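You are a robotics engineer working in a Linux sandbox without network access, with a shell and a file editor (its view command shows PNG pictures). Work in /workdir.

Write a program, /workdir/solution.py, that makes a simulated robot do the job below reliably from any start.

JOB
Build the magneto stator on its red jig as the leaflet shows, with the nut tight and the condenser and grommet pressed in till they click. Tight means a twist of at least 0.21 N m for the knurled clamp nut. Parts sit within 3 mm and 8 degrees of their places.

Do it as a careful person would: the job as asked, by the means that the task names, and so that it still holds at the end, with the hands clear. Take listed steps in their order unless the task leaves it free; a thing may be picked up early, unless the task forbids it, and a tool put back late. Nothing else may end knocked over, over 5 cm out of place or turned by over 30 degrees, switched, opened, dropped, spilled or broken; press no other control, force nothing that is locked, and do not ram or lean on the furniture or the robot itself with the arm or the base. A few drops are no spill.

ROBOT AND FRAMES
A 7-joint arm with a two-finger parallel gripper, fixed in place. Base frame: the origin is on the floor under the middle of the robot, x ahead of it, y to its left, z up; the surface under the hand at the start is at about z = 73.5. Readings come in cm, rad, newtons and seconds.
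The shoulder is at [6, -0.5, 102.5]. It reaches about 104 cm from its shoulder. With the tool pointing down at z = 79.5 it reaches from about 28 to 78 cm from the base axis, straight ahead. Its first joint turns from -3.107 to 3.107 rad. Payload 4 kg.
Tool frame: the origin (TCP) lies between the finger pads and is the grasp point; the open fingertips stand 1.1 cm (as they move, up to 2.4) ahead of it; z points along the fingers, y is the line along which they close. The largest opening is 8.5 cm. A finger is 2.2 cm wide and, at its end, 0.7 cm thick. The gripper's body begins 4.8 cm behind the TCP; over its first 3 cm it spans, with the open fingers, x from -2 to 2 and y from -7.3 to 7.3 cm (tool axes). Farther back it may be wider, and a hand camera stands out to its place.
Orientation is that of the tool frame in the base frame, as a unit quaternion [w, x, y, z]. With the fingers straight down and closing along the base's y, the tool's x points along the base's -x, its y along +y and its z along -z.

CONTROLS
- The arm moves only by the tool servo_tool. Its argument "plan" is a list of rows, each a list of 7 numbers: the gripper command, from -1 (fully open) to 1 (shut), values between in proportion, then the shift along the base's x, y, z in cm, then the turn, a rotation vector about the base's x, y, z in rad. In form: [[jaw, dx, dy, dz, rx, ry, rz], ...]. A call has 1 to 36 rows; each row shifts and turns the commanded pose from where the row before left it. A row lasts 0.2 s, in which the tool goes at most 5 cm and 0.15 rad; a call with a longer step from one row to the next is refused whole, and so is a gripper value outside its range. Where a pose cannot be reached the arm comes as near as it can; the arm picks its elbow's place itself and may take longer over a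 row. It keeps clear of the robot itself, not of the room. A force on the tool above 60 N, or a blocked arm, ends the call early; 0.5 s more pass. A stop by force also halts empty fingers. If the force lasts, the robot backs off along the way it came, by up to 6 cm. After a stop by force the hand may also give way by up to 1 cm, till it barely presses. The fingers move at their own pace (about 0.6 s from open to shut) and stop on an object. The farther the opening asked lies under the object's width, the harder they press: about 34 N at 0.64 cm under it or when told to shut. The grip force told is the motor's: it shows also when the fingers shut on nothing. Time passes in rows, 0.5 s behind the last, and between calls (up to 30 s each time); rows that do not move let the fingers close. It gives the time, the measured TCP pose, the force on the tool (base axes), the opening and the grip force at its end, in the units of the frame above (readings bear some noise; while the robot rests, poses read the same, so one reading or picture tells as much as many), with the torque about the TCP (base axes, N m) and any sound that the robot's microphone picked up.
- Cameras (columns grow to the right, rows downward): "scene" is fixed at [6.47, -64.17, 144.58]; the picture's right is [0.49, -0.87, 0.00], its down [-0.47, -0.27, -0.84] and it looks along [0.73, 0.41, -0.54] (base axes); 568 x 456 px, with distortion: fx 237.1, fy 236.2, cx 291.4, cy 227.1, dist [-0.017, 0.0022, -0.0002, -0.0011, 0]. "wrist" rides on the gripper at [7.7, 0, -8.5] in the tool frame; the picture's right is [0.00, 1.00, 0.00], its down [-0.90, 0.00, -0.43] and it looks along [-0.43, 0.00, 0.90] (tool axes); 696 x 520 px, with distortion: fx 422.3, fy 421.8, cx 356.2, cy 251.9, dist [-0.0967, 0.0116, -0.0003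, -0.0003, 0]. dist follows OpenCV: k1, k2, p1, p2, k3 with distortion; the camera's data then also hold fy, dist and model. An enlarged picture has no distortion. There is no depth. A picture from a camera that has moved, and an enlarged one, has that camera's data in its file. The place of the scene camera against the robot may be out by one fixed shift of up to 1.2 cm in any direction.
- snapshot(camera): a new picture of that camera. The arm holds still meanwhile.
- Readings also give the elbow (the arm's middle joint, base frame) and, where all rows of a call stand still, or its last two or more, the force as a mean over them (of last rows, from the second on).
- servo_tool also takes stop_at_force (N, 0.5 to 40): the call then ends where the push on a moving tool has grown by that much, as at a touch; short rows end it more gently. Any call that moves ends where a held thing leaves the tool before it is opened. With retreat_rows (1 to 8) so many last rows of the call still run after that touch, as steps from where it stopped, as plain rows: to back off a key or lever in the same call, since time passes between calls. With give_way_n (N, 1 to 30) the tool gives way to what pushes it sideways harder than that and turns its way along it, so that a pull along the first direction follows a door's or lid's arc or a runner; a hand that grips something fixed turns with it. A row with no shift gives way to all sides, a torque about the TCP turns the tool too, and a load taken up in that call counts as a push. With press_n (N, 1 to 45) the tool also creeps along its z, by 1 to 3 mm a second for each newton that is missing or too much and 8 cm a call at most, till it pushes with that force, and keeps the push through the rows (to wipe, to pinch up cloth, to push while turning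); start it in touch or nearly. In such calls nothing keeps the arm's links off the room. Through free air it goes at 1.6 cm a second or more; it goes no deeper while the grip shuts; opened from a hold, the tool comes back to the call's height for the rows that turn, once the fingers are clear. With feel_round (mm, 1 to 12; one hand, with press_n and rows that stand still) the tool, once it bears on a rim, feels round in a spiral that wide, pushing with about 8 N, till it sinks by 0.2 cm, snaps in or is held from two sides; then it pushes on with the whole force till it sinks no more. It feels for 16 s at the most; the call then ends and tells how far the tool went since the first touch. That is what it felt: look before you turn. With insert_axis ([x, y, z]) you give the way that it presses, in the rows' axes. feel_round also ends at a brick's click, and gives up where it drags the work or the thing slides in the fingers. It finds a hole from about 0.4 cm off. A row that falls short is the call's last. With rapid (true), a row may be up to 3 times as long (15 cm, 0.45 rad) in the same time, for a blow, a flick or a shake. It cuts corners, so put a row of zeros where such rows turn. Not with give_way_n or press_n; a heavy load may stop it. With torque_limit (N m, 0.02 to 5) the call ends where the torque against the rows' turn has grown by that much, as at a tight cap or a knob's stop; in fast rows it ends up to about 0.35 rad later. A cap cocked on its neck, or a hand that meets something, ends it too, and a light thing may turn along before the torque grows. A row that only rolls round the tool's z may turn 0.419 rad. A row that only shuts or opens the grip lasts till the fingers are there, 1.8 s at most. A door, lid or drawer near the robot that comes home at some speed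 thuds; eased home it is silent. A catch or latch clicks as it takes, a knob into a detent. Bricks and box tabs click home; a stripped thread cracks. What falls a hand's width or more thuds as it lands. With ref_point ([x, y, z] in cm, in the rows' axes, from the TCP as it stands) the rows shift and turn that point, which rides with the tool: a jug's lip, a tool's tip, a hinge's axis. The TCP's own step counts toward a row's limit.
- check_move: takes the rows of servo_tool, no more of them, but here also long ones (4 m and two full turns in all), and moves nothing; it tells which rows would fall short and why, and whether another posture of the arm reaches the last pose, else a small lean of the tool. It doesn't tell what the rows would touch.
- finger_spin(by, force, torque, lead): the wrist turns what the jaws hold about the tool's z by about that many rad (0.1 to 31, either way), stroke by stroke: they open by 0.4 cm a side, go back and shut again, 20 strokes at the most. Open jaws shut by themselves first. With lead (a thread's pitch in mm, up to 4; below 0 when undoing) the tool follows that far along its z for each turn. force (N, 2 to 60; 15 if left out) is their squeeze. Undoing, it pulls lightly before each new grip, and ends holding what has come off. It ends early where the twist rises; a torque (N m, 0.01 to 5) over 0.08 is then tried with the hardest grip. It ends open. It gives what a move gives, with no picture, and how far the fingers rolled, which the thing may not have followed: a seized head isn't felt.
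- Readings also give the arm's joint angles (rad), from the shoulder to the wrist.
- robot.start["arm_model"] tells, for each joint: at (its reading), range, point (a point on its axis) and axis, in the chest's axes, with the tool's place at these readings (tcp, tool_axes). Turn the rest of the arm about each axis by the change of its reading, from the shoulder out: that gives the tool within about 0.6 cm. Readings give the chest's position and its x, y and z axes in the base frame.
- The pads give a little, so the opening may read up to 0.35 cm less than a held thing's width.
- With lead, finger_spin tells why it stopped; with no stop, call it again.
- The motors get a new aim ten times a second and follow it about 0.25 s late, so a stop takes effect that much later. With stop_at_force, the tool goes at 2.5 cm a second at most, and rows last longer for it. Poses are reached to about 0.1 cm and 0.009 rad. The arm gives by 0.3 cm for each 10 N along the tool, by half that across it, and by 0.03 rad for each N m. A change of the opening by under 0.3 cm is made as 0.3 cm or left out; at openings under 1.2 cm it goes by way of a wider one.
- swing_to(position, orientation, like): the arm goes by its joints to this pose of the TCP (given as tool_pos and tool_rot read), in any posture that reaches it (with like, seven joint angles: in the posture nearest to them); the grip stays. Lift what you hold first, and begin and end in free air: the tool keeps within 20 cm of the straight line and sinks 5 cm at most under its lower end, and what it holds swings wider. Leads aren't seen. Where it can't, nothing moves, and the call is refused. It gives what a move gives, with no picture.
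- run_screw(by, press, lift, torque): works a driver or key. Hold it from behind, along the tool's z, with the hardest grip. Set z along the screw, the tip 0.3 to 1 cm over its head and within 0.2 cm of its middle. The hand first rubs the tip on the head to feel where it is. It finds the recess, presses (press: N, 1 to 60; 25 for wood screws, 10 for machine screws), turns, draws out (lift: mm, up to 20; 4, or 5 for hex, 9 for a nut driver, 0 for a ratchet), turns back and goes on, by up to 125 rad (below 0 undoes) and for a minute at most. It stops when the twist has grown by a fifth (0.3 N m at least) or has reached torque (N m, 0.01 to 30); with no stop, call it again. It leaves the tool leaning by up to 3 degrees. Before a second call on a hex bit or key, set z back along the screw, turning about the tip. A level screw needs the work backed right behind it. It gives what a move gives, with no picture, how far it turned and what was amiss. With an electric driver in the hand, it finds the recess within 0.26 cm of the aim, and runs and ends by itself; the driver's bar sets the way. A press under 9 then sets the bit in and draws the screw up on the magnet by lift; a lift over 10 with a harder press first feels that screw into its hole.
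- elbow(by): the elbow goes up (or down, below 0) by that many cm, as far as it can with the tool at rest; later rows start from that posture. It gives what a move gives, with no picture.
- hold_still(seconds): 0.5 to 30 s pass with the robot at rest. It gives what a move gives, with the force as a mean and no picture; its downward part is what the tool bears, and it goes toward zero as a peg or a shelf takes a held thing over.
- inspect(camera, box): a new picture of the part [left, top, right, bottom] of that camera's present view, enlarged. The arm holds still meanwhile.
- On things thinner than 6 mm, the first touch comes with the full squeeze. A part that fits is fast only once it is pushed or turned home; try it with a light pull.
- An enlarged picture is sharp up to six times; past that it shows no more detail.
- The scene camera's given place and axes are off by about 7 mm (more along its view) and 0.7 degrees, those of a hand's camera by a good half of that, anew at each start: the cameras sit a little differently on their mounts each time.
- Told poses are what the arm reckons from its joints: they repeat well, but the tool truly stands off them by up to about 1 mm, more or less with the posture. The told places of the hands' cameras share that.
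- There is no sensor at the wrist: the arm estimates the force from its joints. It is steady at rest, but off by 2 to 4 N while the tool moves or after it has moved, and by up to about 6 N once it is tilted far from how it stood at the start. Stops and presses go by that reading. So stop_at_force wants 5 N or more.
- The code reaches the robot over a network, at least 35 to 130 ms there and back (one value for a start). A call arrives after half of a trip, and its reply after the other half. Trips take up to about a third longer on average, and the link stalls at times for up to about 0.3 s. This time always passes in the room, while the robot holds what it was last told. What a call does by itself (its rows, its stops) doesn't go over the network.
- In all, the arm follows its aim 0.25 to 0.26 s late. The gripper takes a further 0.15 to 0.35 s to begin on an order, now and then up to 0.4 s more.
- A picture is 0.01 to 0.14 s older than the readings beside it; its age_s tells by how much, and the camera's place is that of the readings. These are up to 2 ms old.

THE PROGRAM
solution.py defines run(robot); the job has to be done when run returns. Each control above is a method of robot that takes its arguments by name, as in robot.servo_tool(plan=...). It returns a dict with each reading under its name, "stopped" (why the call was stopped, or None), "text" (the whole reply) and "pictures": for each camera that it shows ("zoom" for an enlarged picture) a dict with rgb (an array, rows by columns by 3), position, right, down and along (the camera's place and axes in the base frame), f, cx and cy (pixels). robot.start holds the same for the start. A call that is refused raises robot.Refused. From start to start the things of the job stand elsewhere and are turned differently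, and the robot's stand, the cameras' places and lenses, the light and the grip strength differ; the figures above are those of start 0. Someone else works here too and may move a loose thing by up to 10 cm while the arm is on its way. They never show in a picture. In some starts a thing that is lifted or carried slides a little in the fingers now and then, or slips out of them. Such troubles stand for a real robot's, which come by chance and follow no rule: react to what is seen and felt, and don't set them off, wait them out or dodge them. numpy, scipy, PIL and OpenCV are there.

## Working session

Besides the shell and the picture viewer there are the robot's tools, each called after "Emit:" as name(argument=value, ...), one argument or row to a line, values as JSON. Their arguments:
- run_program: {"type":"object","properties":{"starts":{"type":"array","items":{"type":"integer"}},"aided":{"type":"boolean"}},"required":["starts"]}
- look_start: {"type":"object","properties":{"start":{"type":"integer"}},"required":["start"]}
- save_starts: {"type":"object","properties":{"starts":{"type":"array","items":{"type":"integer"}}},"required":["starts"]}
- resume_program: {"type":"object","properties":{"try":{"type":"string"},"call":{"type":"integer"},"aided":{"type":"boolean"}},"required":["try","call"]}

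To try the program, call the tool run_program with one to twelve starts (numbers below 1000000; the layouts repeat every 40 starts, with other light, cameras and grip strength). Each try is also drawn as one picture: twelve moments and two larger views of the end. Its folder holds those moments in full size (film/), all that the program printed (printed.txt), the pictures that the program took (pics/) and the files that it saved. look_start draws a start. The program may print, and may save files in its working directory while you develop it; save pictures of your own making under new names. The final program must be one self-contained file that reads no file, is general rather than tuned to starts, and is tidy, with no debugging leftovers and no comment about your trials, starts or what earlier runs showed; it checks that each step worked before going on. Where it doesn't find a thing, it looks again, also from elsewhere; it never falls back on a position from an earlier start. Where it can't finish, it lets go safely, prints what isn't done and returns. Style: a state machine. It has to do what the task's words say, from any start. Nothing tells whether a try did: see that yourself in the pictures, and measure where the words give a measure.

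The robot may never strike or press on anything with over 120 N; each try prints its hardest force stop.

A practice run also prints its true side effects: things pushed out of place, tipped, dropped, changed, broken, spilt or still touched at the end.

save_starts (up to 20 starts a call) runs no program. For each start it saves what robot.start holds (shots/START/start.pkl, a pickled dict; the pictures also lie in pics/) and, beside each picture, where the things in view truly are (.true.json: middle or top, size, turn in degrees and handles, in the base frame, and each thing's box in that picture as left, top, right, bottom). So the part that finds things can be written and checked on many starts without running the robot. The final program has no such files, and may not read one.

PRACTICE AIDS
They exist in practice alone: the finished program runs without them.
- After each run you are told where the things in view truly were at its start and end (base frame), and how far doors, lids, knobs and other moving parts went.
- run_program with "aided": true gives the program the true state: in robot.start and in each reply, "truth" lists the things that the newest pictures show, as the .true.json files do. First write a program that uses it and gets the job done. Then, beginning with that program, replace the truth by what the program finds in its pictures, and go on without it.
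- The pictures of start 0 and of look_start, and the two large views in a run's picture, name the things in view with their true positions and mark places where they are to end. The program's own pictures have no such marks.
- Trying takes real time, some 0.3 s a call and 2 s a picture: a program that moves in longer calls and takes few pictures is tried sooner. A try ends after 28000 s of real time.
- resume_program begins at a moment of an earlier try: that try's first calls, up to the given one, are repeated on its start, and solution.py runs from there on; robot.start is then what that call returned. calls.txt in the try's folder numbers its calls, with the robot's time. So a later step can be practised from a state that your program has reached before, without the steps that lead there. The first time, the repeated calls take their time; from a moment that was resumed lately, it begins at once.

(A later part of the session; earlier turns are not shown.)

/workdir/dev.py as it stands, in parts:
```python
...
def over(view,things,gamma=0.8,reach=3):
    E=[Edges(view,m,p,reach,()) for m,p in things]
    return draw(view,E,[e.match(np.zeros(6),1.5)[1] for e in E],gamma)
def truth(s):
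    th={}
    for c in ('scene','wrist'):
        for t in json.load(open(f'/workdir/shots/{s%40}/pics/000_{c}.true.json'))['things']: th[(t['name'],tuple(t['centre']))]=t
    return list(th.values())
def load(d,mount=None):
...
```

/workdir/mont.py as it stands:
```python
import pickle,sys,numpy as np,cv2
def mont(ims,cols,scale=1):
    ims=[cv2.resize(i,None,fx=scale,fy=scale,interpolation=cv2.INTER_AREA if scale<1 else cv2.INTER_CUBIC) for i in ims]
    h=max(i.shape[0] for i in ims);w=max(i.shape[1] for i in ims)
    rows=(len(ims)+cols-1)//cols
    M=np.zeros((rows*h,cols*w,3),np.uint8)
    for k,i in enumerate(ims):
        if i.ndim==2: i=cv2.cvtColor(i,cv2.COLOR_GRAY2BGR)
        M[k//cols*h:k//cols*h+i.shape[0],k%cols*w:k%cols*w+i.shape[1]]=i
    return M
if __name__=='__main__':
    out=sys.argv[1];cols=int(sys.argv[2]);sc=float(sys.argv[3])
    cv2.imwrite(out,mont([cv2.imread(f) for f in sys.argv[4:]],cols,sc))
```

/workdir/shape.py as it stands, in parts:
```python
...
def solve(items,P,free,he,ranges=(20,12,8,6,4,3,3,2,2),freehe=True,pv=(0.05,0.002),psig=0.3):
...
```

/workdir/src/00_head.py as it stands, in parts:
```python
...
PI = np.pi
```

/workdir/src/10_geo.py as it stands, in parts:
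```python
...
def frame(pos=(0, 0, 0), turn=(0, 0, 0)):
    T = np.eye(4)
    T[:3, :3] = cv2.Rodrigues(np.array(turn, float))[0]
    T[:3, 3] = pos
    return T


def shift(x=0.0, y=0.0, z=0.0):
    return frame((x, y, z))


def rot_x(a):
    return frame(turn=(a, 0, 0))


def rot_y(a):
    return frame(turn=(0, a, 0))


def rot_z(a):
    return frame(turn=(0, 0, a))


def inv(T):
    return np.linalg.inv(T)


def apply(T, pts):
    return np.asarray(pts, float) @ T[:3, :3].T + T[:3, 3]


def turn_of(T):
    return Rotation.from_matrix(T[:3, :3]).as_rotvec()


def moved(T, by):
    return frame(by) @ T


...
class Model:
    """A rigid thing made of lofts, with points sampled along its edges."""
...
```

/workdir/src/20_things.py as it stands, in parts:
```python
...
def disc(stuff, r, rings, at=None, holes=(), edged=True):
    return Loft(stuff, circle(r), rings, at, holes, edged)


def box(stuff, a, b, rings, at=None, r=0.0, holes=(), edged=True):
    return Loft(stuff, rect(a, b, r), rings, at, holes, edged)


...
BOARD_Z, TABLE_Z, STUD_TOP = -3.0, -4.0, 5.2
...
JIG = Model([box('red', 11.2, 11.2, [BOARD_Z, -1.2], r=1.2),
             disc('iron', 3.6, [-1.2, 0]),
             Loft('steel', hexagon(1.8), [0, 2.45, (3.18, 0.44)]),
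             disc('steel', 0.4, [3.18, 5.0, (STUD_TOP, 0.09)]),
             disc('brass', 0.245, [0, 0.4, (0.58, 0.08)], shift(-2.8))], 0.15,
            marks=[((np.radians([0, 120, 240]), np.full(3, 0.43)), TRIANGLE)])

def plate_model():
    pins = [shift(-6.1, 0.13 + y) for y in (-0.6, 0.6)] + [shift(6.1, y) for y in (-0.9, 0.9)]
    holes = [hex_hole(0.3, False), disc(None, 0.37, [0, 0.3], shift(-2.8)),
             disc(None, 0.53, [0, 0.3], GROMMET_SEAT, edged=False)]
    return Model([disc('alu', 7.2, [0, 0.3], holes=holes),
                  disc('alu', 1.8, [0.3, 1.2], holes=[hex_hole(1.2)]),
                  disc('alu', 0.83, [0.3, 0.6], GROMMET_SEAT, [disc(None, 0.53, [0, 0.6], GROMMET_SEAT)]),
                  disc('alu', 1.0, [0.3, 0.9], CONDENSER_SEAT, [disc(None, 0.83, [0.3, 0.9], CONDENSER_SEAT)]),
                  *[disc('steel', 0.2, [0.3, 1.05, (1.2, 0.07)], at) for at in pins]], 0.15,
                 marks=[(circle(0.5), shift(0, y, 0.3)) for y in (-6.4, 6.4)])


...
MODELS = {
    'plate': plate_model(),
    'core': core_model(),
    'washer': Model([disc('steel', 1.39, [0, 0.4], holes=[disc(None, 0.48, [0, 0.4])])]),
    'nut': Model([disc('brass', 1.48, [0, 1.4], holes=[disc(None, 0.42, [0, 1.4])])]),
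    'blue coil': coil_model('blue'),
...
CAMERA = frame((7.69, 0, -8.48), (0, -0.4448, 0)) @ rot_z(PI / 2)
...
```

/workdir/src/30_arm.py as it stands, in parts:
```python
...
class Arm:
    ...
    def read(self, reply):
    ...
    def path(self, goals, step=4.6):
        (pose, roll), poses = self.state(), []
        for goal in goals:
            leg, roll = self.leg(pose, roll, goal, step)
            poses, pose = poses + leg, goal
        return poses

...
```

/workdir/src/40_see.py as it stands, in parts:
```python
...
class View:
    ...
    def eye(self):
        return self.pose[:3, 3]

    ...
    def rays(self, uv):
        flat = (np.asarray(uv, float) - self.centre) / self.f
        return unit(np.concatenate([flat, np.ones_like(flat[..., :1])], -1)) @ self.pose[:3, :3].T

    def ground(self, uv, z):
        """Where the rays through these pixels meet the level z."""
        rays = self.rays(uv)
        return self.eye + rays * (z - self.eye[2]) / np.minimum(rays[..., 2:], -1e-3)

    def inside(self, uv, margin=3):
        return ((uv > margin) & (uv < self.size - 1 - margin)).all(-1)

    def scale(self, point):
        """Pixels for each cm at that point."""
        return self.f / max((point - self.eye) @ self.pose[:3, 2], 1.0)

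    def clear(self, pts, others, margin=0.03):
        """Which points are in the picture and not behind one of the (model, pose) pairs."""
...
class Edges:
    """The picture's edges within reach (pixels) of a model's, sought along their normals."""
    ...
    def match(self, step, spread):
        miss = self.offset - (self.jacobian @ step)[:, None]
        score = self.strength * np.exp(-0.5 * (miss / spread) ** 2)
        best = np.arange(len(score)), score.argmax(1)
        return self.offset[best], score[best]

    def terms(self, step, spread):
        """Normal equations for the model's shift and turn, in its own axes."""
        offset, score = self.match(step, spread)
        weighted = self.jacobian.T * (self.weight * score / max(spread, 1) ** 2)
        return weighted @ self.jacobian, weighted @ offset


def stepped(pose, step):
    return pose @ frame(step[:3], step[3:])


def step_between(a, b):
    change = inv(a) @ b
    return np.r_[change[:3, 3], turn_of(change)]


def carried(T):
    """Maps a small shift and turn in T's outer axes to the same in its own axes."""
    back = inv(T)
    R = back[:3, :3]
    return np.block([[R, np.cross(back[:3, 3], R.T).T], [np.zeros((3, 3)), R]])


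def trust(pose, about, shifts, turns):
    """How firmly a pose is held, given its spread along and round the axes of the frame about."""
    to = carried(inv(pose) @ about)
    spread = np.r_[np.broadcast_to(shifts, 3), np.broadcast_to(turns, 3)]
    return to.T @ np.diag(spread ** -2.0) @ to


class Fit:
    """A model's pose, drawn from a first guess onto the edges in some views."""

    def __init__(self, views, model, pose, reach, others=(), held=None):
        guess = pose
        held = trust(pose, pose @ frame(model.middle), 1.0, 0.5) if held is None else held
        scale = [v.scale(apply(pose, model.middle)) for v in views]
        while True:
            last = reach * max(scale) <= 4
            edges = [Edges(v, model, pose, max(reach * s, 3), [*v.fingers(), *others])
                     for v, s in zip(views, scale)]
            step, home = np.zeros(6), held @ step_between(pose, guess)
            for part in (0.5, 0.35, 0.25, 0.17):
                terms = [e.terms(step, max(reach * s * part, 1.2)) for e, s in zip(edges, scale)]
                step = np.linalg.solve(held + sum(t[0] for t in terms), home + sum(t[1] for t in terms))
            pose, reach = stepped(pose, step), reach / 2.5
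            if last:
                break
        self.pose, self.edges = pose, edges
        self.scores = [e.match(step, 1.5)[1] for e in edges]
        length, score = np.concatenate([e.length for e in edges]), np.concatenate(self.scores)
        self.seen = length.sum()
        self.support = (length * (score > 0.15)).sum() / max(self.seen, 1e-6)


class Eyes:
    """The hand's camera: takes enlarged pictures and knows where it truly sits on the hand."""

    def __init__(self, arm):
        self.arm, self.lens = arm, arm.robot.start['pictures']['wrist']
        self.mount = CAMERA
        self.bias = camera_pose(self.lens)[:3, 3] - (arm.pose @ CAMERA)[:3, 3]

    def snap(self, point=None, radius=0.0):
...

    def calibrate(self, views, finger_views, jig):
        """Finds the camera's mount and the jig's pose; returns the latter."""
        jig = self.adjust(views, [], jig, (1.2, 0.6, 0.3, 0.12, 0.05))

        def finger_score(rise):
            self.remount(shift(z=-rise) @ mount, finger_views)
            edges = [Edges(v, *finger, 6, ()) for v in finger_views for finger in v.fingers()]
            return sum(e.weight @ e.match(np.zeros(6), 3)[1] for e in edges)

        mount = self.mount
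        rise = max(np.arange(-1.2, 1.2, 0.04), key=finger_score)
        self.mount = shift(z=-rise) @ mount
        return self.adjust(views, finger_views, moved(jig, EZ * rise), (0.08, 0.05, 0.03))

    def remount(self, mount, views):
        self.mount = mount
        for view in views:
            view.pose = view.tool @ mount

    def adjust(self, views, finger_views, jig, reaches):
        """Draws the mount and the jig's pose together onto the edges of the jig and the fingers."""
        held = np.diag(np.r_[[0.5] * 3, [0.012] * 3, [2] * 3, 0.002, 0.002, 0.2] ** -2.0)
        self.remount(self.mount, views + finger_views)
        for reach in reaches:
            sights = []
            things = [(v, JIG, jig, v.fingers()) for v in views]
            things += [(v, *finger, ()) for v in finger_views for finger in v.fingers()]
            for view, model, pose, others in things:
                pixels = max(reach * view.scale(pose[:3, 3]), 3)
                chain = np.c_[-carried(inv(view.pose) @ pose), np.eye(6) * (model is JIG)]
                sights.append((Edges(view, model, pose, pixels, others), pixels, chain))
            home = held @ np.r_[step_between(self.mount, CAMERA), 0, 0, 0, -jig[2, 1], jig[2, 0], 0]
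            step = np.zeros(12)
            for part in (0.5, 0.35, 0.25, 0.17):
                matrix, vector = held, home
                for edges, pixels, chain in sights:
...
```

```bash
cd /workdir && python3 - <<'E'
s=open('src/40_see.py').read()
s=s.replace('''    def terms(self, step, spread):''','''    def votes(self, steps, spread):
        """How well the edges match after each of many steps."""
        some = slice(None, None, len(self.uv) // 200 + 1)
        count = self.strength.shape[1]
        near = np.exp(-0.5 * (np.subtract.outer(np.arange(count), np.arange(count)) / spread) ** 2)
        table = (self.strength[some, :, None] * near).astype(np.float32).max(1, initial=0)
        table = np.pad(table, ((0, 0), (1, 1))) * self.weight[some, None] * some.step
        at = np.clip(self.jacobian[some] @ steps.T + count // 2 + 1.5, 0, count + 1).astype(int)
        return np.take_along_axis(table, at, 1).sum(0)

    def terms(self, step, spread):''')
i=s.index("class Fit:"); j=s.index("class Eyes:")
s=s[:i]+'''def best_step(sights, held, home, wide):
    """The step that draws the edges onto the pictures', against the pull (held, home) of the guess.

    A sight is (edges, reach in pixels, map from the step to its model's own step). A wide
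    search first lets a cloud of trial steps close in on the best match.
    """
    step = np.zeros(len(held))
    if wide:
        rng, root = np.random.default_rng(0), np.linalg.cholesky(inv(held))
        best = step[None]
        for size, blur in ((1.0, 0.12), (0.4, 0.08), (0.15, 0.05), (0.06, 0.03)):
            steps = best[rng.integers(len(best), size=700)]
            steps = np.vstack([best, steps + size * rng.standard_normal(steps.shape) @ root.T])
            votes = sum(e.votes(steps @ chain.T, max(reach * blur, 1.2)) for e, reach, chain in sights)
            best = steps[np.argsort(-votes + 0.5 * ((steps @ held) * steps).sum(1))[:int(4 + 30 * size)]]
        step = best[0]
    for part in (0.08, 0.05) if wide else (0.5, 0.35, 0.25, 0.17):
        matrix, vector = held, home
        for edges, reach, chain in sights:
            a, b = edges.terms(chain @ step, max(reach * part, 1.2))
            matrix, vector = matrix + chain.T @ a @ chain, vector + chain.T @ b
        step = np.linalg.solve(matrix, vector)
    return step


class Fit:
    """A model's pose, drawn onto the edges in some views from a guess that is off by up to reach."""

    def __init__(self, views, model, pose, reach, others=(), held=None):
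        guess, middle = pose, pose @ frame(model.middle)
        held = trust(pose, middle, reach / 2, reach / 2 / model.radius) if held is None else held
        scales = [v.scale(middle[:3, 3]) for v in views]
        while True:
            pixels = reach * max(scales)
            sights = [(Edges(v, model, pose, max(reach * s, 3), [*v.fingers(), *others]),
                       max(reach * s, 3), np.eye(6)) for v, s in zip(views, scales)]
            wide = pixels > 8 and pose is guess
            step = best_step(sights, held, held @ step_between(pose, guess), wide)
            pose, reach = stepped(pose, step), reach / (4 if wide else 2.5)
            if pixels <= 4:
                break
        self.pose, self.edges = pose, [sight[0] for sight in sights]
        self.scores = [e.match(step, 1.5)[1] for e in self.edges]
        length, score = np.concatenate([e.length for e in self.edges]), np.concatenate(self.scores)
        self.seen = length.sum()
        self.support = (length * (score > 0.15)).sum() / max(self.seen, 1e-6)


'''+s[j:]
i=s.index("    def calibrate(self")
s=s[:i]+'''    def calibrate(self, views, finger_views, jig):
        """Finds the camera's mount from views of the jig and the fingers; returns the jig's pose."""
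        held = np.diag(np.r_[[0.4] * 3, [0.008] * 3, [2] * 3, 0.002, 0.002, 0.2] ** -2.0)
        matrix, vector = held.copy(), np.zeros(12)
        for view in views:
            alone = Fit([view], JIG, jig, 1.5, held=trust(jig, jig, 0.6, (0.012, 0.012, 0.04)))
            chain = np.c_[-carried(inv(view.pose) @ jig), np.eye(6)]
            weighted = chain.T @ trust(jig, jig, 0.06, 0.005) * alone.support ** 4
            matrix, vector = matrix + weighted @ chain, vector + weighted @ step_between(jig, alone.pose)
        step = np.linalg.solve(matrix, vector)
        jig = self.remount(step, jig, views + finger_views)

        def sights(things, reach):
            return [(Edges(v, model, pose, max(reach * v.scale(pose[:3, 3]), 3), others),
                     max(reach * v.scale(pose[:3, 3]), 3),
                     np.c_[-carried(inv(v.pose) @ pose), np.eye(6) * (model is JIG)])
                    for v, model, pose, others in things]

        fingers = [(v, *finger, ()) for v in finger_views for finger in v.fingers()]
        loose = matrix / 9
        jig = self.remount(best_step(sights(fingers, 0.45), loose, np.zeros(12), True), jig,
                           views + finger_views)
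        for reach in (0.15, 0.08, 0.04, 0.03):
            home = held @ np.r_[step_between(self.mount, CAMERA), 0, 0, 0, -jig[2, 1], jig[2, 0], 0]
            both = sights([(v, JIG, jig, v.fingers()) for v in views], 2 * reach)
            both += sights(fingers, min(reach, 0.05))
            jig = self.remount(best_step(both, held, home, False), jig, views + finger_views)
        return jig

    def remount(self, step, jig, views):
        self.mount = stepped(self.mount, step[:6])
        for view in views:
            view.pose = view.tool @ self.mount
        return stepped(jig, step[6:])
'''
open('src/40_see.py','w').write(s)
E
cat > t2.py <<'E'
from dev import *
import time
for d in sys.argv[1:]:
    if not os.path.exists(d+'/data.pkl'): continue
    D=load(d,CAMERA); e=Eyes.__new__(Eyes); e.mount=CAMERA; t=time.time()
    jig=e.calibrate(D['cal'],D['fing'],moved(D['jig'],(0.3,0.2,77.5-D['jig'][2,3])))
    f=Fit(D['cal'],JIG,jig,0.05)
    fs=[np.average(E.match(np.zeros(6),1.5)[1]>0.15,weights=E.length) for v in D['fing'] for E in [Edges(v,*x,3,()) for x in v.fingers()]]
    print(d[-8:],jig[:3,3],turn_of(jig),step_between(CAMERA,e.mount),round(f.support,2),np.round(fs,2),round(time.time()-t,1))
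    R=pickle.load(open(d+'/data.pkl','rb')); R['mount']=e.mount; R['jig']=jig; pickle.dump(R,open(d+'/data.pkl','wb'))
E
python3 t2.py runs/009_start* runs/010_start*
```

```text
9_start1 [57.941  7.038 77.499] [-0.     0.002 -0.002] [ 0.003  0.185 -0.142  0.005 -0.    -0.004] 0.97 [0.95 0.99 0.96 0.99] 0.6
_start33 [ 45.964 -43.089  77.564] [-0.001  0.001 -0.784] [ 0.088 -0.067  0.964 -0.002  0.004  0.001] 0.96 [0.99 0.91 0.94 0.92] 0.6
9_start5 [58.008 -3.03  77.547] [ 0.001  0.001 -0.003] [-0.244  0.203  1.199  0.008  0.001  0.001] 0.93 [0.79 0.82 0.98 0.96] 0.6
_start44 [58.018 11.946 77.541] [-0.002 -0.001 -0.002] [ 0.308 -0.204 -0.689  0.003 -0.005 -0.003] 0.95 [0.99 0.99 0.95 0.91] 0.6
_start52 [57.892 12.024 77.576] [-0.001  0.002  0.001] [ 0.578 -0.344  0.243  0.002 -0.005 -0.001] 0.95 [0.98 0.97 0.94 0.85] 0.6
_start54 [62.932  1.981 77.533] [-0.     0.002 -0.   ] [-0.27   0.285 -0.482 -0.001 -0.     0.002] 0.97 [1.   0.98 0.96 0.98] 0.6
_start56 [58.025 -2.968 77.515] [-0. -0. -0.] [-0.43   0.252  0.284  0.008  0.001 -0.003] 0.97 [0.99 0.98 0.96 0.96] 0.5
_start58 [62.93  12.104 77.517] [-0.001 -0.     0.001] [ 0.22  -0.04  -0.167  0.006 -0.002 -0.001] 0.97 [0.99 0.99 0.94 0.87] 0.4
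_start61 [58.012 16.976 77.547] [-0.001 -0.001 -0.002] [-0.111  0.311 -0.27   0.007  0.008  0.   ] 0.94 [0.96 0.95 0.95 0.89] 0.4
_start67 [ 57.944 -23.059  77.515] [ 0.    -0.    -0.001] [ 0.162 -0.044  0.325  0.007 -0.002  0.002] 0.92 [0.96 0.95 0.94 0.93] 0.5
_start70 [63.086  2.012 77.439] [-0.001 -0.001  0.001] [-0.013  0.53   0.881 -0.     0.011  0.   ] 0.97 [0.94 0.89 0.95 0.9 ] 0.5
_start75 [57.953  6.913 77.461] [-0.002 -0.001 -0.001] [-0.091  0.126 -0.43   0.003 -0.001  0.003] 0.91 [0.99 0.99 0.96 0.94] 0.5
_start78 [62.963  1.959 77.538] [-0.001  0.    -0.   ] [ 0.293  0.179 -0.799  0.008  0.006  0.003] 0.95 [1.   0.99 0.97 0.92] 0.6
_start79 [57.977 12.02  77.575] [-0.002 -0.001  0.001] [ 0.058  0.181  0.262  0.009  0.007 -0.007] 0.9 [0.95 0.92 0.94 0.91] 0.5
```

```bash
cd /workdir && python3 - <<'E'
from dev import *
D=load('runs/010_start52')
cv2.imwrite('v/a.png',mont([v.rgb[...,::-1] for v in D['sur']],3,0.8))
seen={}
for d in sorted(glob.glob('runs/0[01]*/data.pkl')):
    R=pickle.load(open(d,'rb')); J=inv(R['jig'])
    for k in ('first','cal','fing','sur','close'):
        for e in R[k]:
            for t in e['truth'] or []:
                if not any(w in t['name'] for w in ('coil','peg','pickup','block','nut','washer','core','back plate','grommet','condenser')):
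                    seen.setdefault(t['name'],{})[d]=(apply(J,t['centre']).round(1).tolist(),t.get('size'),t.get('yaw'))
for n,v in seen.items():
    print(n,len(v),list(v.values())[:(14 if 'leaf' in n else 3)])
E
```

```text
(no output)
```

View /workdir/v/a.png

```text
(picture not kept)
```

```bash
cd /workdir && ls src probes
cat > m7.py <<'E'
from dev import *
def tri(vs,uvs):
    A=np.zeros((3,3));b=np.zeros(3)
    for v,uv in zip(vs,uvs):
        d=v.rays(uv); Q=np.eye(3)-np.outer(d,d); A+=Q;b+=Q@v.eye
    return np.linalg.solve(A,b)
D=load('runs/010_start52'); S=D['sur']; J=inv(D['jig'])
px=lambda k,u,v:(np.array([u,v])-(557*(k%3),414*(k//3))+.5)/.8-.5
g=lambda k,u,v,z:apply(J,S[k].ground(px(k,u,v),D['jig'][2,3]+z))
t=lambda *a:apply(J,tri([S[x[0]] for x in a],[px(*x) for x in a]))
print('board',g(0,270,306,-3),g(1,1062,129,-3),g(1,726,403,-3),g(2,1477,234,-3),g(9,191,1422,-3),g(11,1325,1523,-3))
print('leaf corner',t((2,1223,105),(3,363,689)),g(9,299,1465,-3.7),g(9,296,1650,-3.7))
print('rig',g(9,50,1307,-3),g(10,664,1581,-3),g(9,113,1654,-3),g(9,0,1308,-3))
print('rack',t((7,784,1105),(8,1400,800)), [g(10,*u,-1.6) for u in ((808,1530),(868,1526),(930,1522),(991,1518),(1054,1513),(789,1513),(790,1547))], [g(7,*u,-1.6) for u in((784,1105),(806,1091),(801,1124))])
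print('block',t((9,248,1362),(10,825,1618)),[g(9,*u,-2.2) for u in((228,1344),(269,1344),(227,1381),(268,1381))])
for s in range(40):
    for x in truth(s):
        if 'leaf' in x['name'] or 'board' in x['name']: print(s,x)
E
python3 m7.py | head -30; grep -h -o "stator leaflet middle[^;]*" runs/*/*.txt | head -3; ls runs/010_start52
```

```text
probes:
collect.py

src:
00_head.py
10_geo.py
20_things.py
30_arm.py
40_see.py
board [-11.527  31.823  -2.998] [-11.462  31.809  -2.998] [15.234 31.771 -2.944] [15.25  31.833 -2.944] [ 15.333 -31.896  -2.994] [-11.6   -31.811  -3.049]
leaf corner [18.999 16.175 -3.562] [ 18.642 -25.763  -3.682] [ 33.858 -25.968  -3.651]
rig [  8.592 -38.684  -3.013] [  8.327 -38.661  -3.014] [ 33.37  -38.809  -2.963] [  8.601 -41.298  -3.015]
rack [  4.149 -11.476   0.347] [array([  4.95 , -28.929,  -1.613]), array([  4.962, -25.372,  -1.61 ]), array([  4.982, -21.722,  -1.607]), array([  4.997, -18.158,  -1.604]), array([  4.959, -14.509,  -1.601]), array([  3.806, -29.935,  -1.616]), array([  5.961, -30.113,  -1.612])] [array([  4.967, -11.006,  -1.599]), array([ 3.804, -9.96 , -1.6  ]), array([ 5.882, -9.768, -1.596])]
block [ 11.66  -28.507  -2.685] [array([ 10.473, -29.485,  -2.202]), array([ 10.507, -27.365,  -2.2  ]), array([ 12.535, -29.646,  -2.198]), array([ 12.568, -27.463,  -2.196])]
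calls.txt
data.pkl
film
film.png
pics
printed.txt
solution.py
```

```bash
cd /workdir && cat >> dev.py <<'E'
def pfit(make,P,items,free,reaches=(0.4,0.25,0.15,0.1,0.06,0.04,0.03),psig=0.3):
    """items: dicts views,T,held (6 sigmas),others"""
    P0=dict(P)
    for reach in reaches:
        M=make(P); dM=[]
        for k in free:
            for e in (1e-5,-1e-5):
                M2=make({**P,k:P[k]+e})
                if len(M2.pts)==len(M.pts): break
            dM.append((M2.pts-M.pts)/e)
        nf=len(free); n=nf+6*len(items); S=[]
        H0=np.diag(np.r_[[psig]*nf,np.concatenate([it['held'] for it in items])]**-2.0)
        for j,it in enumerate(items):
            for v in it['views']:
                px=max(3,reach*v.scale(apply(it['T'],M.middle)*0+v.ground(v.size/2,it['T'][2,3])))
                E=Edges(v,M,it['T'],px,[*v.fingers(),*it.get('others',())])
                if not len(E.uv): continue
                E.jacobian=np.c_[np.array([(E.jacobian[:,:3]*d[E.idx]).sum(1) for d in dM]).T.reshape(len(E.uv),nf),E.jacobian]
                ch=np.zeros((nf+6,n)); ch[:nf,:nf]=np.eye(nf); ch[nf:,nf+6*j:nf+6*j+6]=np.eye(6); S.append((E,px,ch))
        home=np.zeros(n); home[:nf]=[(P0[k]-P[k])/psig**2 for k in free]
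        x=best_step(S,H0,home,False)
        for j,k in enumerate(free): P[k]+=x[j]
        for j,it in enumerate(items): it['T']=stepped(it['T'],x[nf+6*j:nf+6*j+6])
    sc=np.concatenate([E.match(ch@x,1.5)[1] for E,_,ch in S])
    print('support',(sc>.15).mean().round(2),{k:round(float(P[k]),3) for k in free})
    return P
SETS=sorted(os.path.dirname(d) for d in glob.glob('/workdir/runs/0[01]*/data.pkl'))
E
cat > m8.py <<'E'
from dev import *
Ds=[load(d) for d in SETS[:5]]
fix=[1e-4]*6
def near(D,p,r=8): 
    q=apply(D['jig'],p); return [v for v in D['sur']+D['close']+D['cal'] if v.inside(v.pixels(q),-r*v.scale(q)*0)]
def board(P): return Model([box('w',P['a'],P['b'],[P['z0'],P['z1']],shift(P['x'],P['y']))],0.3)
def rack(P): return Model([box('w',P['a'],P['b'],[-3,P['h']],shift(P['x'],P['y']),holes=[disc(None,P['r'],[-3,P['h']],shift(P['x'],P['y']+(k-2.5)*P['d'])) for k in range(6)])],0.15)
def block(P): return Model([box('w',P['a'],P['a'],[-3,P['h']],shift(P['x'],P['y']),holes=[disc(None,P['r'],[-3,P['h']],shift(P['x'],P['y']))])],0.1)
P=dict(a=26.8,b=63.6,z0=-4,z1=-3,x=1.9,y=0); pfit(board,P,[dict(views=D['sur'],T=D['jig'],held=fix) for D in Ds],list(P))
P=dict(a=2.0,b=20.2,h=-1.6,x=5,y=-19.9,r=0.22,d=3.6); pfit(rack,P,[dict(views=D['sur'][6:]+D['close'],T=D['jig'],held=fix) for D in Ds],list(P))
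P=dict(a=2.0,h=-2.2,x=11.5,y=-28.5,r=0.5); pfit(block,P,[dict(views=near(D,(11.5,-28.5,-2.5)),T=D['jig'],held=fix) for D in Ds],list(P))
def leaf(P): return Model([box('w',P['t'],P['b'],[0,P['L']],shift(P['t']/2,0,P['z'])@rot_y(P['lean']))],0.4)
P=dict(t=0.3,b=42,L=29.7,z=0.1,lean=0.46)
its=[]
for D in Ds:
    M=leaf(P); T=D['jig']@shift(18.7,-1,-4); vs=D['first'][-1:]+[D['sur'][k] for k in (2,3,8,9)]
    f=max((Fit(vs,M,T@shift(0,y),2.0,held=trust(T,T,(1,1.5,0.01),(0.001,0.001,0.03))) for y in (-5,-2.5,0,2.5,5)),key=lambda f:f.support)
    print(step_between(D['jig'],f.pose),f.support); its.append(dict(views=vs,T=f.pose,held=[1,1,1e-4,1e-4,1e-4,0.05]))
pfit(leaf,P,its,['b','lean','z','t'],reaches=(1,0.7,0.4,0.3,0.2,0.1))
for D,it in zip(Ds,its): print(step_between(D['jig'],it['T']))
cv2.imwrite('v/a.png',mont([over(it['views'][k],[(leaf(P),it['T'])]) for it in its[:2] for k in (0,2,4)],3,0.9))
E
python3 m8.py
```

```text
support 0.92 {'a': 26.969, 'b': 63.892, 'z0': -4.042, 'z1': -3.205, 'x': 1.949, 'y': -0.007}
support 0.86 {'a': 2.18, 'b': 20.156, 'h': -1.54, 'x': 4.978, 'y': -19.998, 'r': 0.244, 'd': 3.598}
support 0.93 {'a': 2.173, 'h': -2.153, 'x': 11.48, 'y': -28.489, 'r': 0.569}
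[19.489 -4.548 -4.004 -0.001  0.     0.016] 0.9058536013123814
[19.648 -2.653 -4.003 -0.     0.     0.024] 0.9977778833403126
[19.103 -4.643 -4.005 -0.     0.     0.025] 0.9359474356694703
[18.826  2.139 -4.006  0.     0.001  0.031] 1.0
[18.907 -4.789 -4.002 -0.     0.    -0.011] 0.9717092809263362
support 0.99 {'b': 42.002, 'lean': 0.518, 'z': 0.329, 't': 0.0}
[19.41  -4.552 -4.004 -0.001  0.     0.015]
[19.561 -2.643 -4.003 -0.     0.     0.024]
[19.024 -4.652 -4.005 -0.     0.     0.025]
[18.749  2.145 -4.006  0.     0.001  0.031]
[18.83  -4.784 -4.002  0.     0.    -0.011]
```

View /workdir/v/a.png

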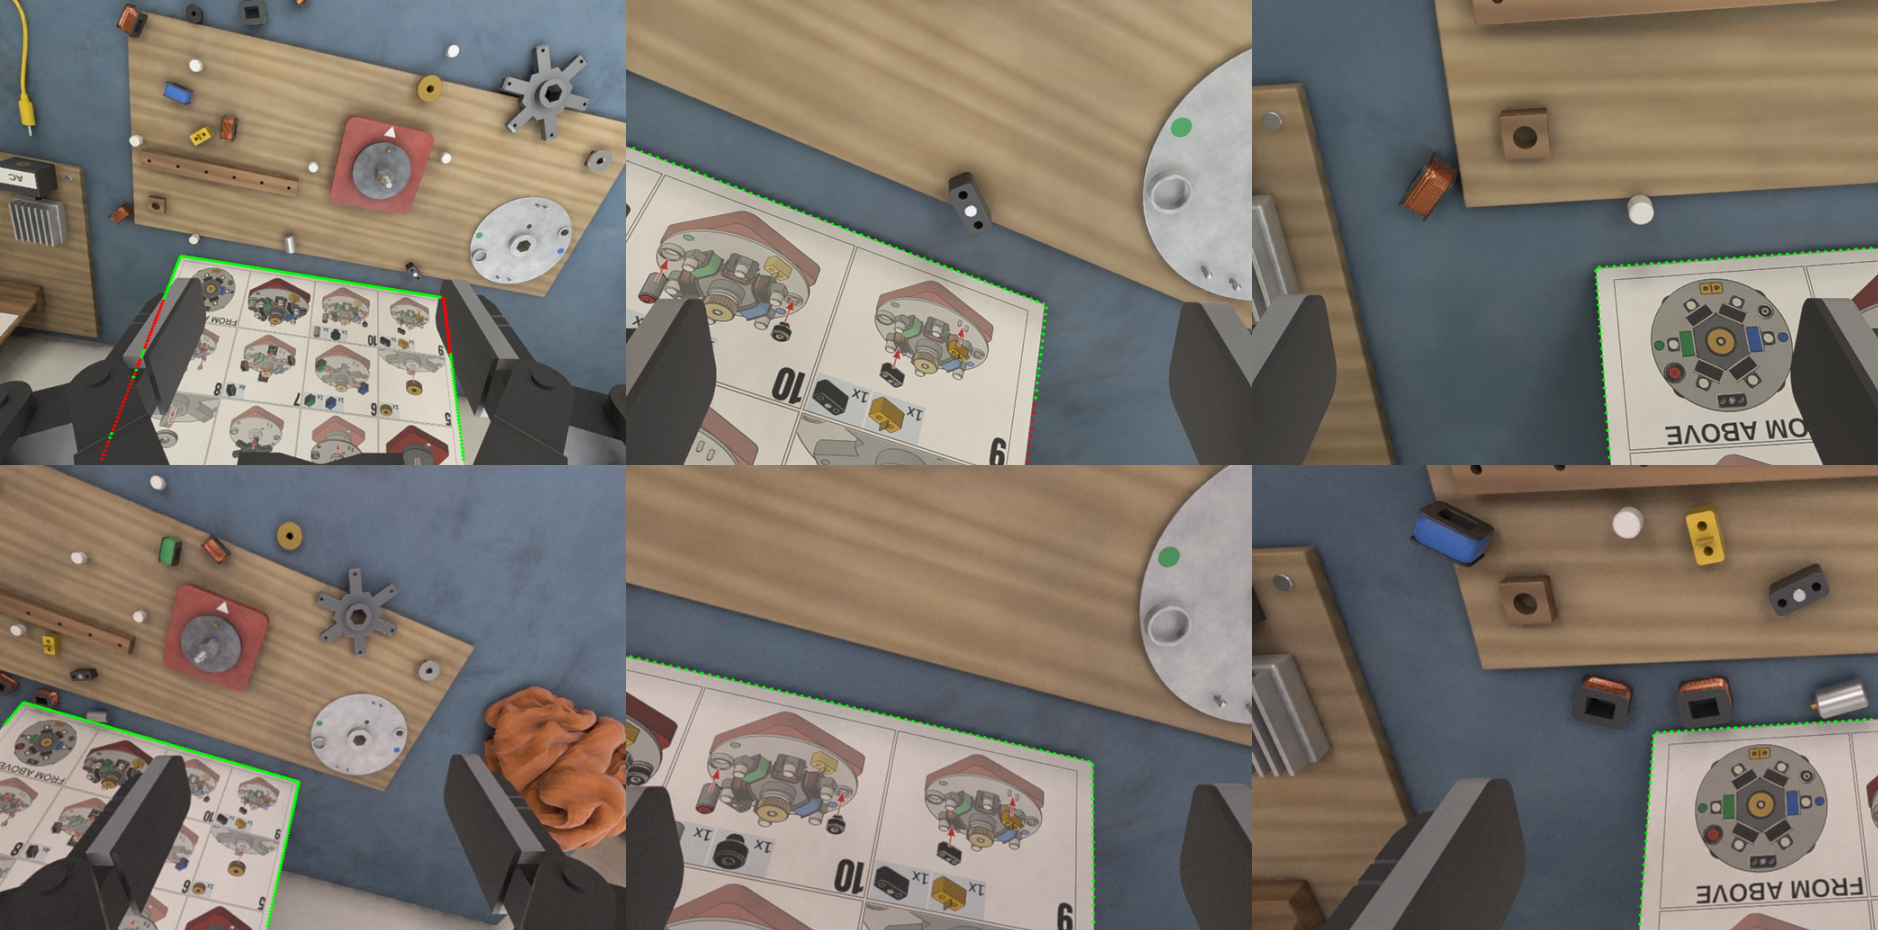

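```bash
cd /workdir && python3 - <<'E'
s=open('src/20_things.py').read()
s=s.replace('''def plate_model():''','''BOARD = Model([box('board', 27, 64, [TABLE_Z, BOARD_Z], shift(2))], 0.5)
FIXTURES = Model([box('beech', 2.2, 20.2, [BOARD_Z, -1.5], shift(5, -20)),
                  box('beech', 2.2, 2.2, [BOARD_Z, -2.15], shift(11.5, -28.5)),
                  box('beech', 2.0, 2.0, [BOARD_Z, -2.2], shift(-6.5, 27.5))], 0.5)

# The leaflet's frame: on the table, in the middle of its lower edge; it leans back along x.
LEAFLET = Model([box('paper', 0.02, 42, [0, 30], shift(z=0.33) @ rot_y(0.52))], 0.4)
LEAFLET_STAND = Model([box('paper', 20, 42.4, [-0.2, 30.2], shift(-0.15, 0, 0.33) @ rot_y(0.52) @ shift(10))], 9)


def plate_model():''')
open('src/20_things.py','w').write(s)
E
cat >> dev.py <<'E'
NAMES={'stator back plate':'plate','six pole core':'core','thick clamp washer':'washer','knurled clamp nut':'nut','copper lighting coil':'copper coil','green charge coil':'green coil','blue battery coil':'blue coil','white locking peg':'peg','yellow terminal block':'terminal block','black pulse pickup':'pickup','black cable grommet':'grommet','silver condenser':'condenser'}
def pairs(D):
    out={}
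    for v in D['close']:
        t=v.e['thing']; out.setdefault((t['name'],tuple(t['centre'])),(t,[]))[1].append(v)
    return [(NAMES[t['name']],t,vs) for t,vs in out.values() if t['name'] in NAMES]
E
cat > c1.py <<'E'
from dev import *
rows=[]
for d in SETS:
    D=load(d); J=D['jig']
    for k,t,vs in pairs(D):
        M=MODELS[k]
        if t['tilt']==0: R=rot_z(np.radians(t['yaw']+(90 if k in('plate','core') else 0)))
        elif k=='condenser' and t['tilt']==90: R=rot_z(np.radians(t['yaw']))@rot_x(PI/2)
        else: continue
        best=max((Fit(vs,M,frame(t['centre'])@rot_z(a)@R@frame(-M.middle),0.3) for a in (0,PI/2,PI,-PI/2)),key=lambda f:f.support*f.seen**.3)
        if best.support<0.6: print(d[-7:],k,best.support); continue
        for v in vs:
            uv=np.mgrid[4:692:5,4:513:5].reshape(2,-1).T; rays=v.rays(uv); col=cv2.GaussianBlur(v.rgb,(0,0),1)[uv[:,1],uv[:,0]]
            def cast(M,T,sh=0): 
                B=inv(T); return M.cast(apply(B,v.eye),rays@B[:3,:3].T,sh)
            dep,lo=cast(M,best.pose,0.02); free=v.clear(v.eye+rays*np.minimum(dep,24)[:,None],v.fingers(),0.1)
            bg=np.isinf(cast(M,best.pose,-0.05)[0])&free&np.isinf(cast(JIG,J,-0.2)[0])&np.isinf(cast(FIXTURES,J,-0.1)[0])&(apply(inv(J),v.ground(uv,J[2,3]-4))[:,0]<18)
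            onb=np.isfinite(cast(BOARD,J,0.1)[0]); ont=np.isinf(cast(BOARD,J,-0.1)[0])
            r=dict(set=d,kind=k,board=col[bg&onb],table=col[bg&ont],mats={},view=(v.tool,v.f))
            for j,L in enumerate(M.lofts):
                c=col[np.isfinite(dep)&(lo==j)&free]
                if len(c): r['mats'][L.stuff]=np.vstack([r['mats'].get(L.stuff,np.zeros((0,3),np.uint8)),c])
            rows.append(r)
pickle.dump(rows,open('c1.pkl','wb')); print(len(rows))
for d in SETS:
    R=[r for r in rows if r['set']==d]
    b=np.array([np.median(r['board'],0) for r in R if len(r['board'])>2000]); t=np.array([np.median(r['table'],0) for r in R if len(r['table'])>2000])
    print(d[-7:],np.median(b,0),b[:,1].min(),b[:,1].max(),np.log(b[:,[0,2]]/b[:,1:2]).std(0),'|',np.median(t,0),t[:,1].min(),t[:,1].max(),np.log(t[:,[0,2]]/t[:,1:2]).std(0))
E
time python3 c1.py; python3 -c "import matplotlib; print(matplotlib.__version__)"
```

```text
403
_start1 [143. 119.  86.] 96.0 165.0 [0.014 0.096] | [ 74.  88. 100.] 69.0 113.0 [0.017 0.021]
start33 [126.   99.   73.5] 91.0 121.0 [0.011 0.018] | [71. 82. 95.] 61.0 102.0 [0.011 0.01 ]
_start5 [136. 116.  88.] 98.0 151.0 [0.011 0.012] | [65. 80. 94.] 76.0 107.0 [0.021 0.011]
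start44 [165. 132.  98.] 114.0 150.0 [0.007 0.016] | [ 87. 100. 115.] 80.0 123.0 [0.016 0.01 ]
start52 [147.5 126.   94. ] 113.0 154.0 [0.009 0.013] | [ 74.  89. 103.] 79.0 116.0 [0.011 0.009]
start54 [153.  125.   88.5] 100.0 176.0 [0.014 0.014] | [77.  90.5 99. ] 74.0 133.0 [0.02  0.021]
start56 [138.5 115.5  86.5] 94.0 151.0 [0.011 0.014] | [ 75.5  93.  102. ] 70.0 104.0 [0.012 0.037]
start58 [145.5 112.5  78. ] 96.0 140.0 [0.011 0.013] | [79. 89. 98.] 67.0 105.0 [0.012 0.013]
start61 [124. 107.  84.] 84.0 123.0 [0.011 0.01 ] | [65.5 83.  98.5] 65.0 100.0 [0.025 0.018]
start67 [133.5 117.5  94.5] 90.0 143.0 [0.012 0.013] | [ 70.   90.  112.5] 73.0 98.0 [0.036 0.037]
start70 [181.  148.5 110. ] 129.0 176.0 [0.009 0.008] | [ 95. 110. 126.] 86.0 136.0 [0.021 0.017]
start75 [127. 119. 100.] 101.0 152.0 [0.015 0.014] | [ 69.  92. 119.] 74.0 119.0 [0.015 0.013]
start78 [158.  132.  100.5] 111.0 155.0 [0.008 0.013] | [ 86. 101. 120.] 75.0 124.0 [0.011 0.01 ]
start79 [145.5 118.5  88.5] 105.0 147.0 [0.013 0.015] | [ 74.   88.5 103. ] 74.0 124.0 [0.017 0.009]
real	0m44.023s
user	1m1.173s
sys	0m0.946s
Traceback (most recent call last):
  File "<string>", line 1, in <module>
    import matplotlib; print(matplotlib.__version__)
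    ^^^^^^^^^^^^^^^^^
ModuleNotFoundError: No module named 'matplotlib'
```

```bash
cd /workdir && cat > c2.py <<'E'
from dev import *
rows=pickle.load(open('c1.pkl','rb'))
def feat(c,ref):
    l=np.log(c.astype(float)+8)-np.log(ref+8); return np.c_[l[:,0]-l[:,2],l[:,1]-(l[:,0]+l[:,2])/2,l.mean(1)]
F={}
for d in SETS:
    R=[r for r in rows if r['set']==d]; ref=np.median([np.median(r['board'],0) for r in R if len(r['board'])>2000],0)
    for r in R:
        for k in('board','table'):
            if len(r[k]): F.setdefault(k,[]).append(feat(r[k][::10],ref))
        for m,c in r['mats'].items(): F.setdefault(m+':'+r['kind'].split()[-1] if m in('steel','black','brass','white') else m,[]).append(feat(c,ref))
ims=[]
for k,v in sorted(F.items()):
    x=np.vstack(v); print(k,len(x),np.percentile(x,[5,50,95],axis=0).T.round(2).tolist())
    t=[]
    for j,rg in((1,(-0.8,0.8)),(2,(-2,1))):
        h=np.histogram2d(x[:,j],x[:,0],(120,240),(rg,(-1.8,1.4)))[0][::-1]; im=cv2.applyColorMap((255*np.log1p(h)/np.log1p(h.max())).astype(np.uint8),cv2.COLORMAP_INFERNO)
        cv2.line(im,(135,0),(135,120),(90,90,90)); y=int(120*rg[1]/(rg[1]-rg[0])); cv2.line(im,(0,y),(240,y),(90,90,90)); im[-1]=255; im[:,-1]=255; t.append(im)
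    im=np.vstack(t); cv2.putText(im,k,(3,14),0,0.5,(255,255,255)); ims.append(im)
cv2.imwrite('v/a.png',mont(ims,7,1))
E
python3 c2.py
```

```text
alu 101908 [[-0.51, -0.46, -0.41], [-0.06, -0.05, -0.04], [0.17, 0.46, 0.64]]
black:coil 48660 [[-0.66, -0.36, -0.02], [-0.12, -0.05, 0.0], [-1.45, -1.01, -0.46]]
black:grommet 1348 [[-0.45, -0.42, -0.27], [-0.08, -0.06, -0.02], [-1.83, -0.84, -0.71]]
black:pickup 19735 [[-0.52, -0.45, -0.06], [-0.07, -0.05, -0.0], [-1.74, -0.57, -0.34]]
blue 17244 [[-1.57, -1.42, -0.44], [-0.14, -0.1, -0.04], [-1.34, -0.19, 0.01]]
board 326538 [[-0.06, -0.01, 0.04], [-0.02, 0.0, 0.02], [-0.39, 0.0, 0.23]]
brass:block 209 [[0.42, 1.75, 2.03], [0.19, 0.62, 0.79], [-0.97, -0.61, 0.27]]
brass:condenser 17 [[0.11, 0.5, 0.63], [-0.11, 0.17, 0.23], [-0.98, -0.34, -0.15]]
brass:nut 5844 [[-0.4, 0.47, 0.77], [-0.01, 0.2, 0.23], [-1.12, -0.04, 0.61]]
copper 65696 [[-0.45, 0.58, 1.08], [-0.2, -0.15, -0.04], [-1.44, -0.55, 0.21]]
green 17822 [[-0.71, -0.65, -0.4], [-0.05, 0.55, 0.64], [-1.37, -0.23, -0.02]]
iron 26248 [[-0.55, -0.5, -0.16], [-0.07, -0.06, -0.03], [-0.93, -0.01, 0.25]]
red 12 [[-0.29, -0.04, 0.18], [-0.33, -0.3, -0.11], [-0.94, -0.67, -0.11]]
steel:condenser 737 [[-0.74, -0.44, -0.34], [-0.06, -0.05, -0.03], [-0.67, 0.19, 0.55]]
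steel:pickup 1049 [[-0.55, -0.47, -0.39], [-0.07, -0.05, -0.04], [-0.21, 0.49, 0.7]]
steel:plate 707 [[-0.5, -0.45, -0.36], [-0.06, -0.05, -0.03], [-0.2, 0.19, 0.58]]
steel:washer 26796 [[-0.54, -0.46, -0.08], [-0.07, -0.05, -0.01], [-0.2, 0.54, 0.76]]
table 132850 [[-0.79, -0.74, -0.66], [-0.06, -0.04, -0.01], [-0.64, -0.23, 0.02]]
white:peg 54110 [[-0.47, -0.38, -0.19], [-0.05, -0.04, -0.02], [-0.15, 0.55, 0.73]]
yellow 3022 [[0.59, 0.82, 1.32], [0.21, 0.36, 0.52], [-0.98, -0.03, 0.2]]
```

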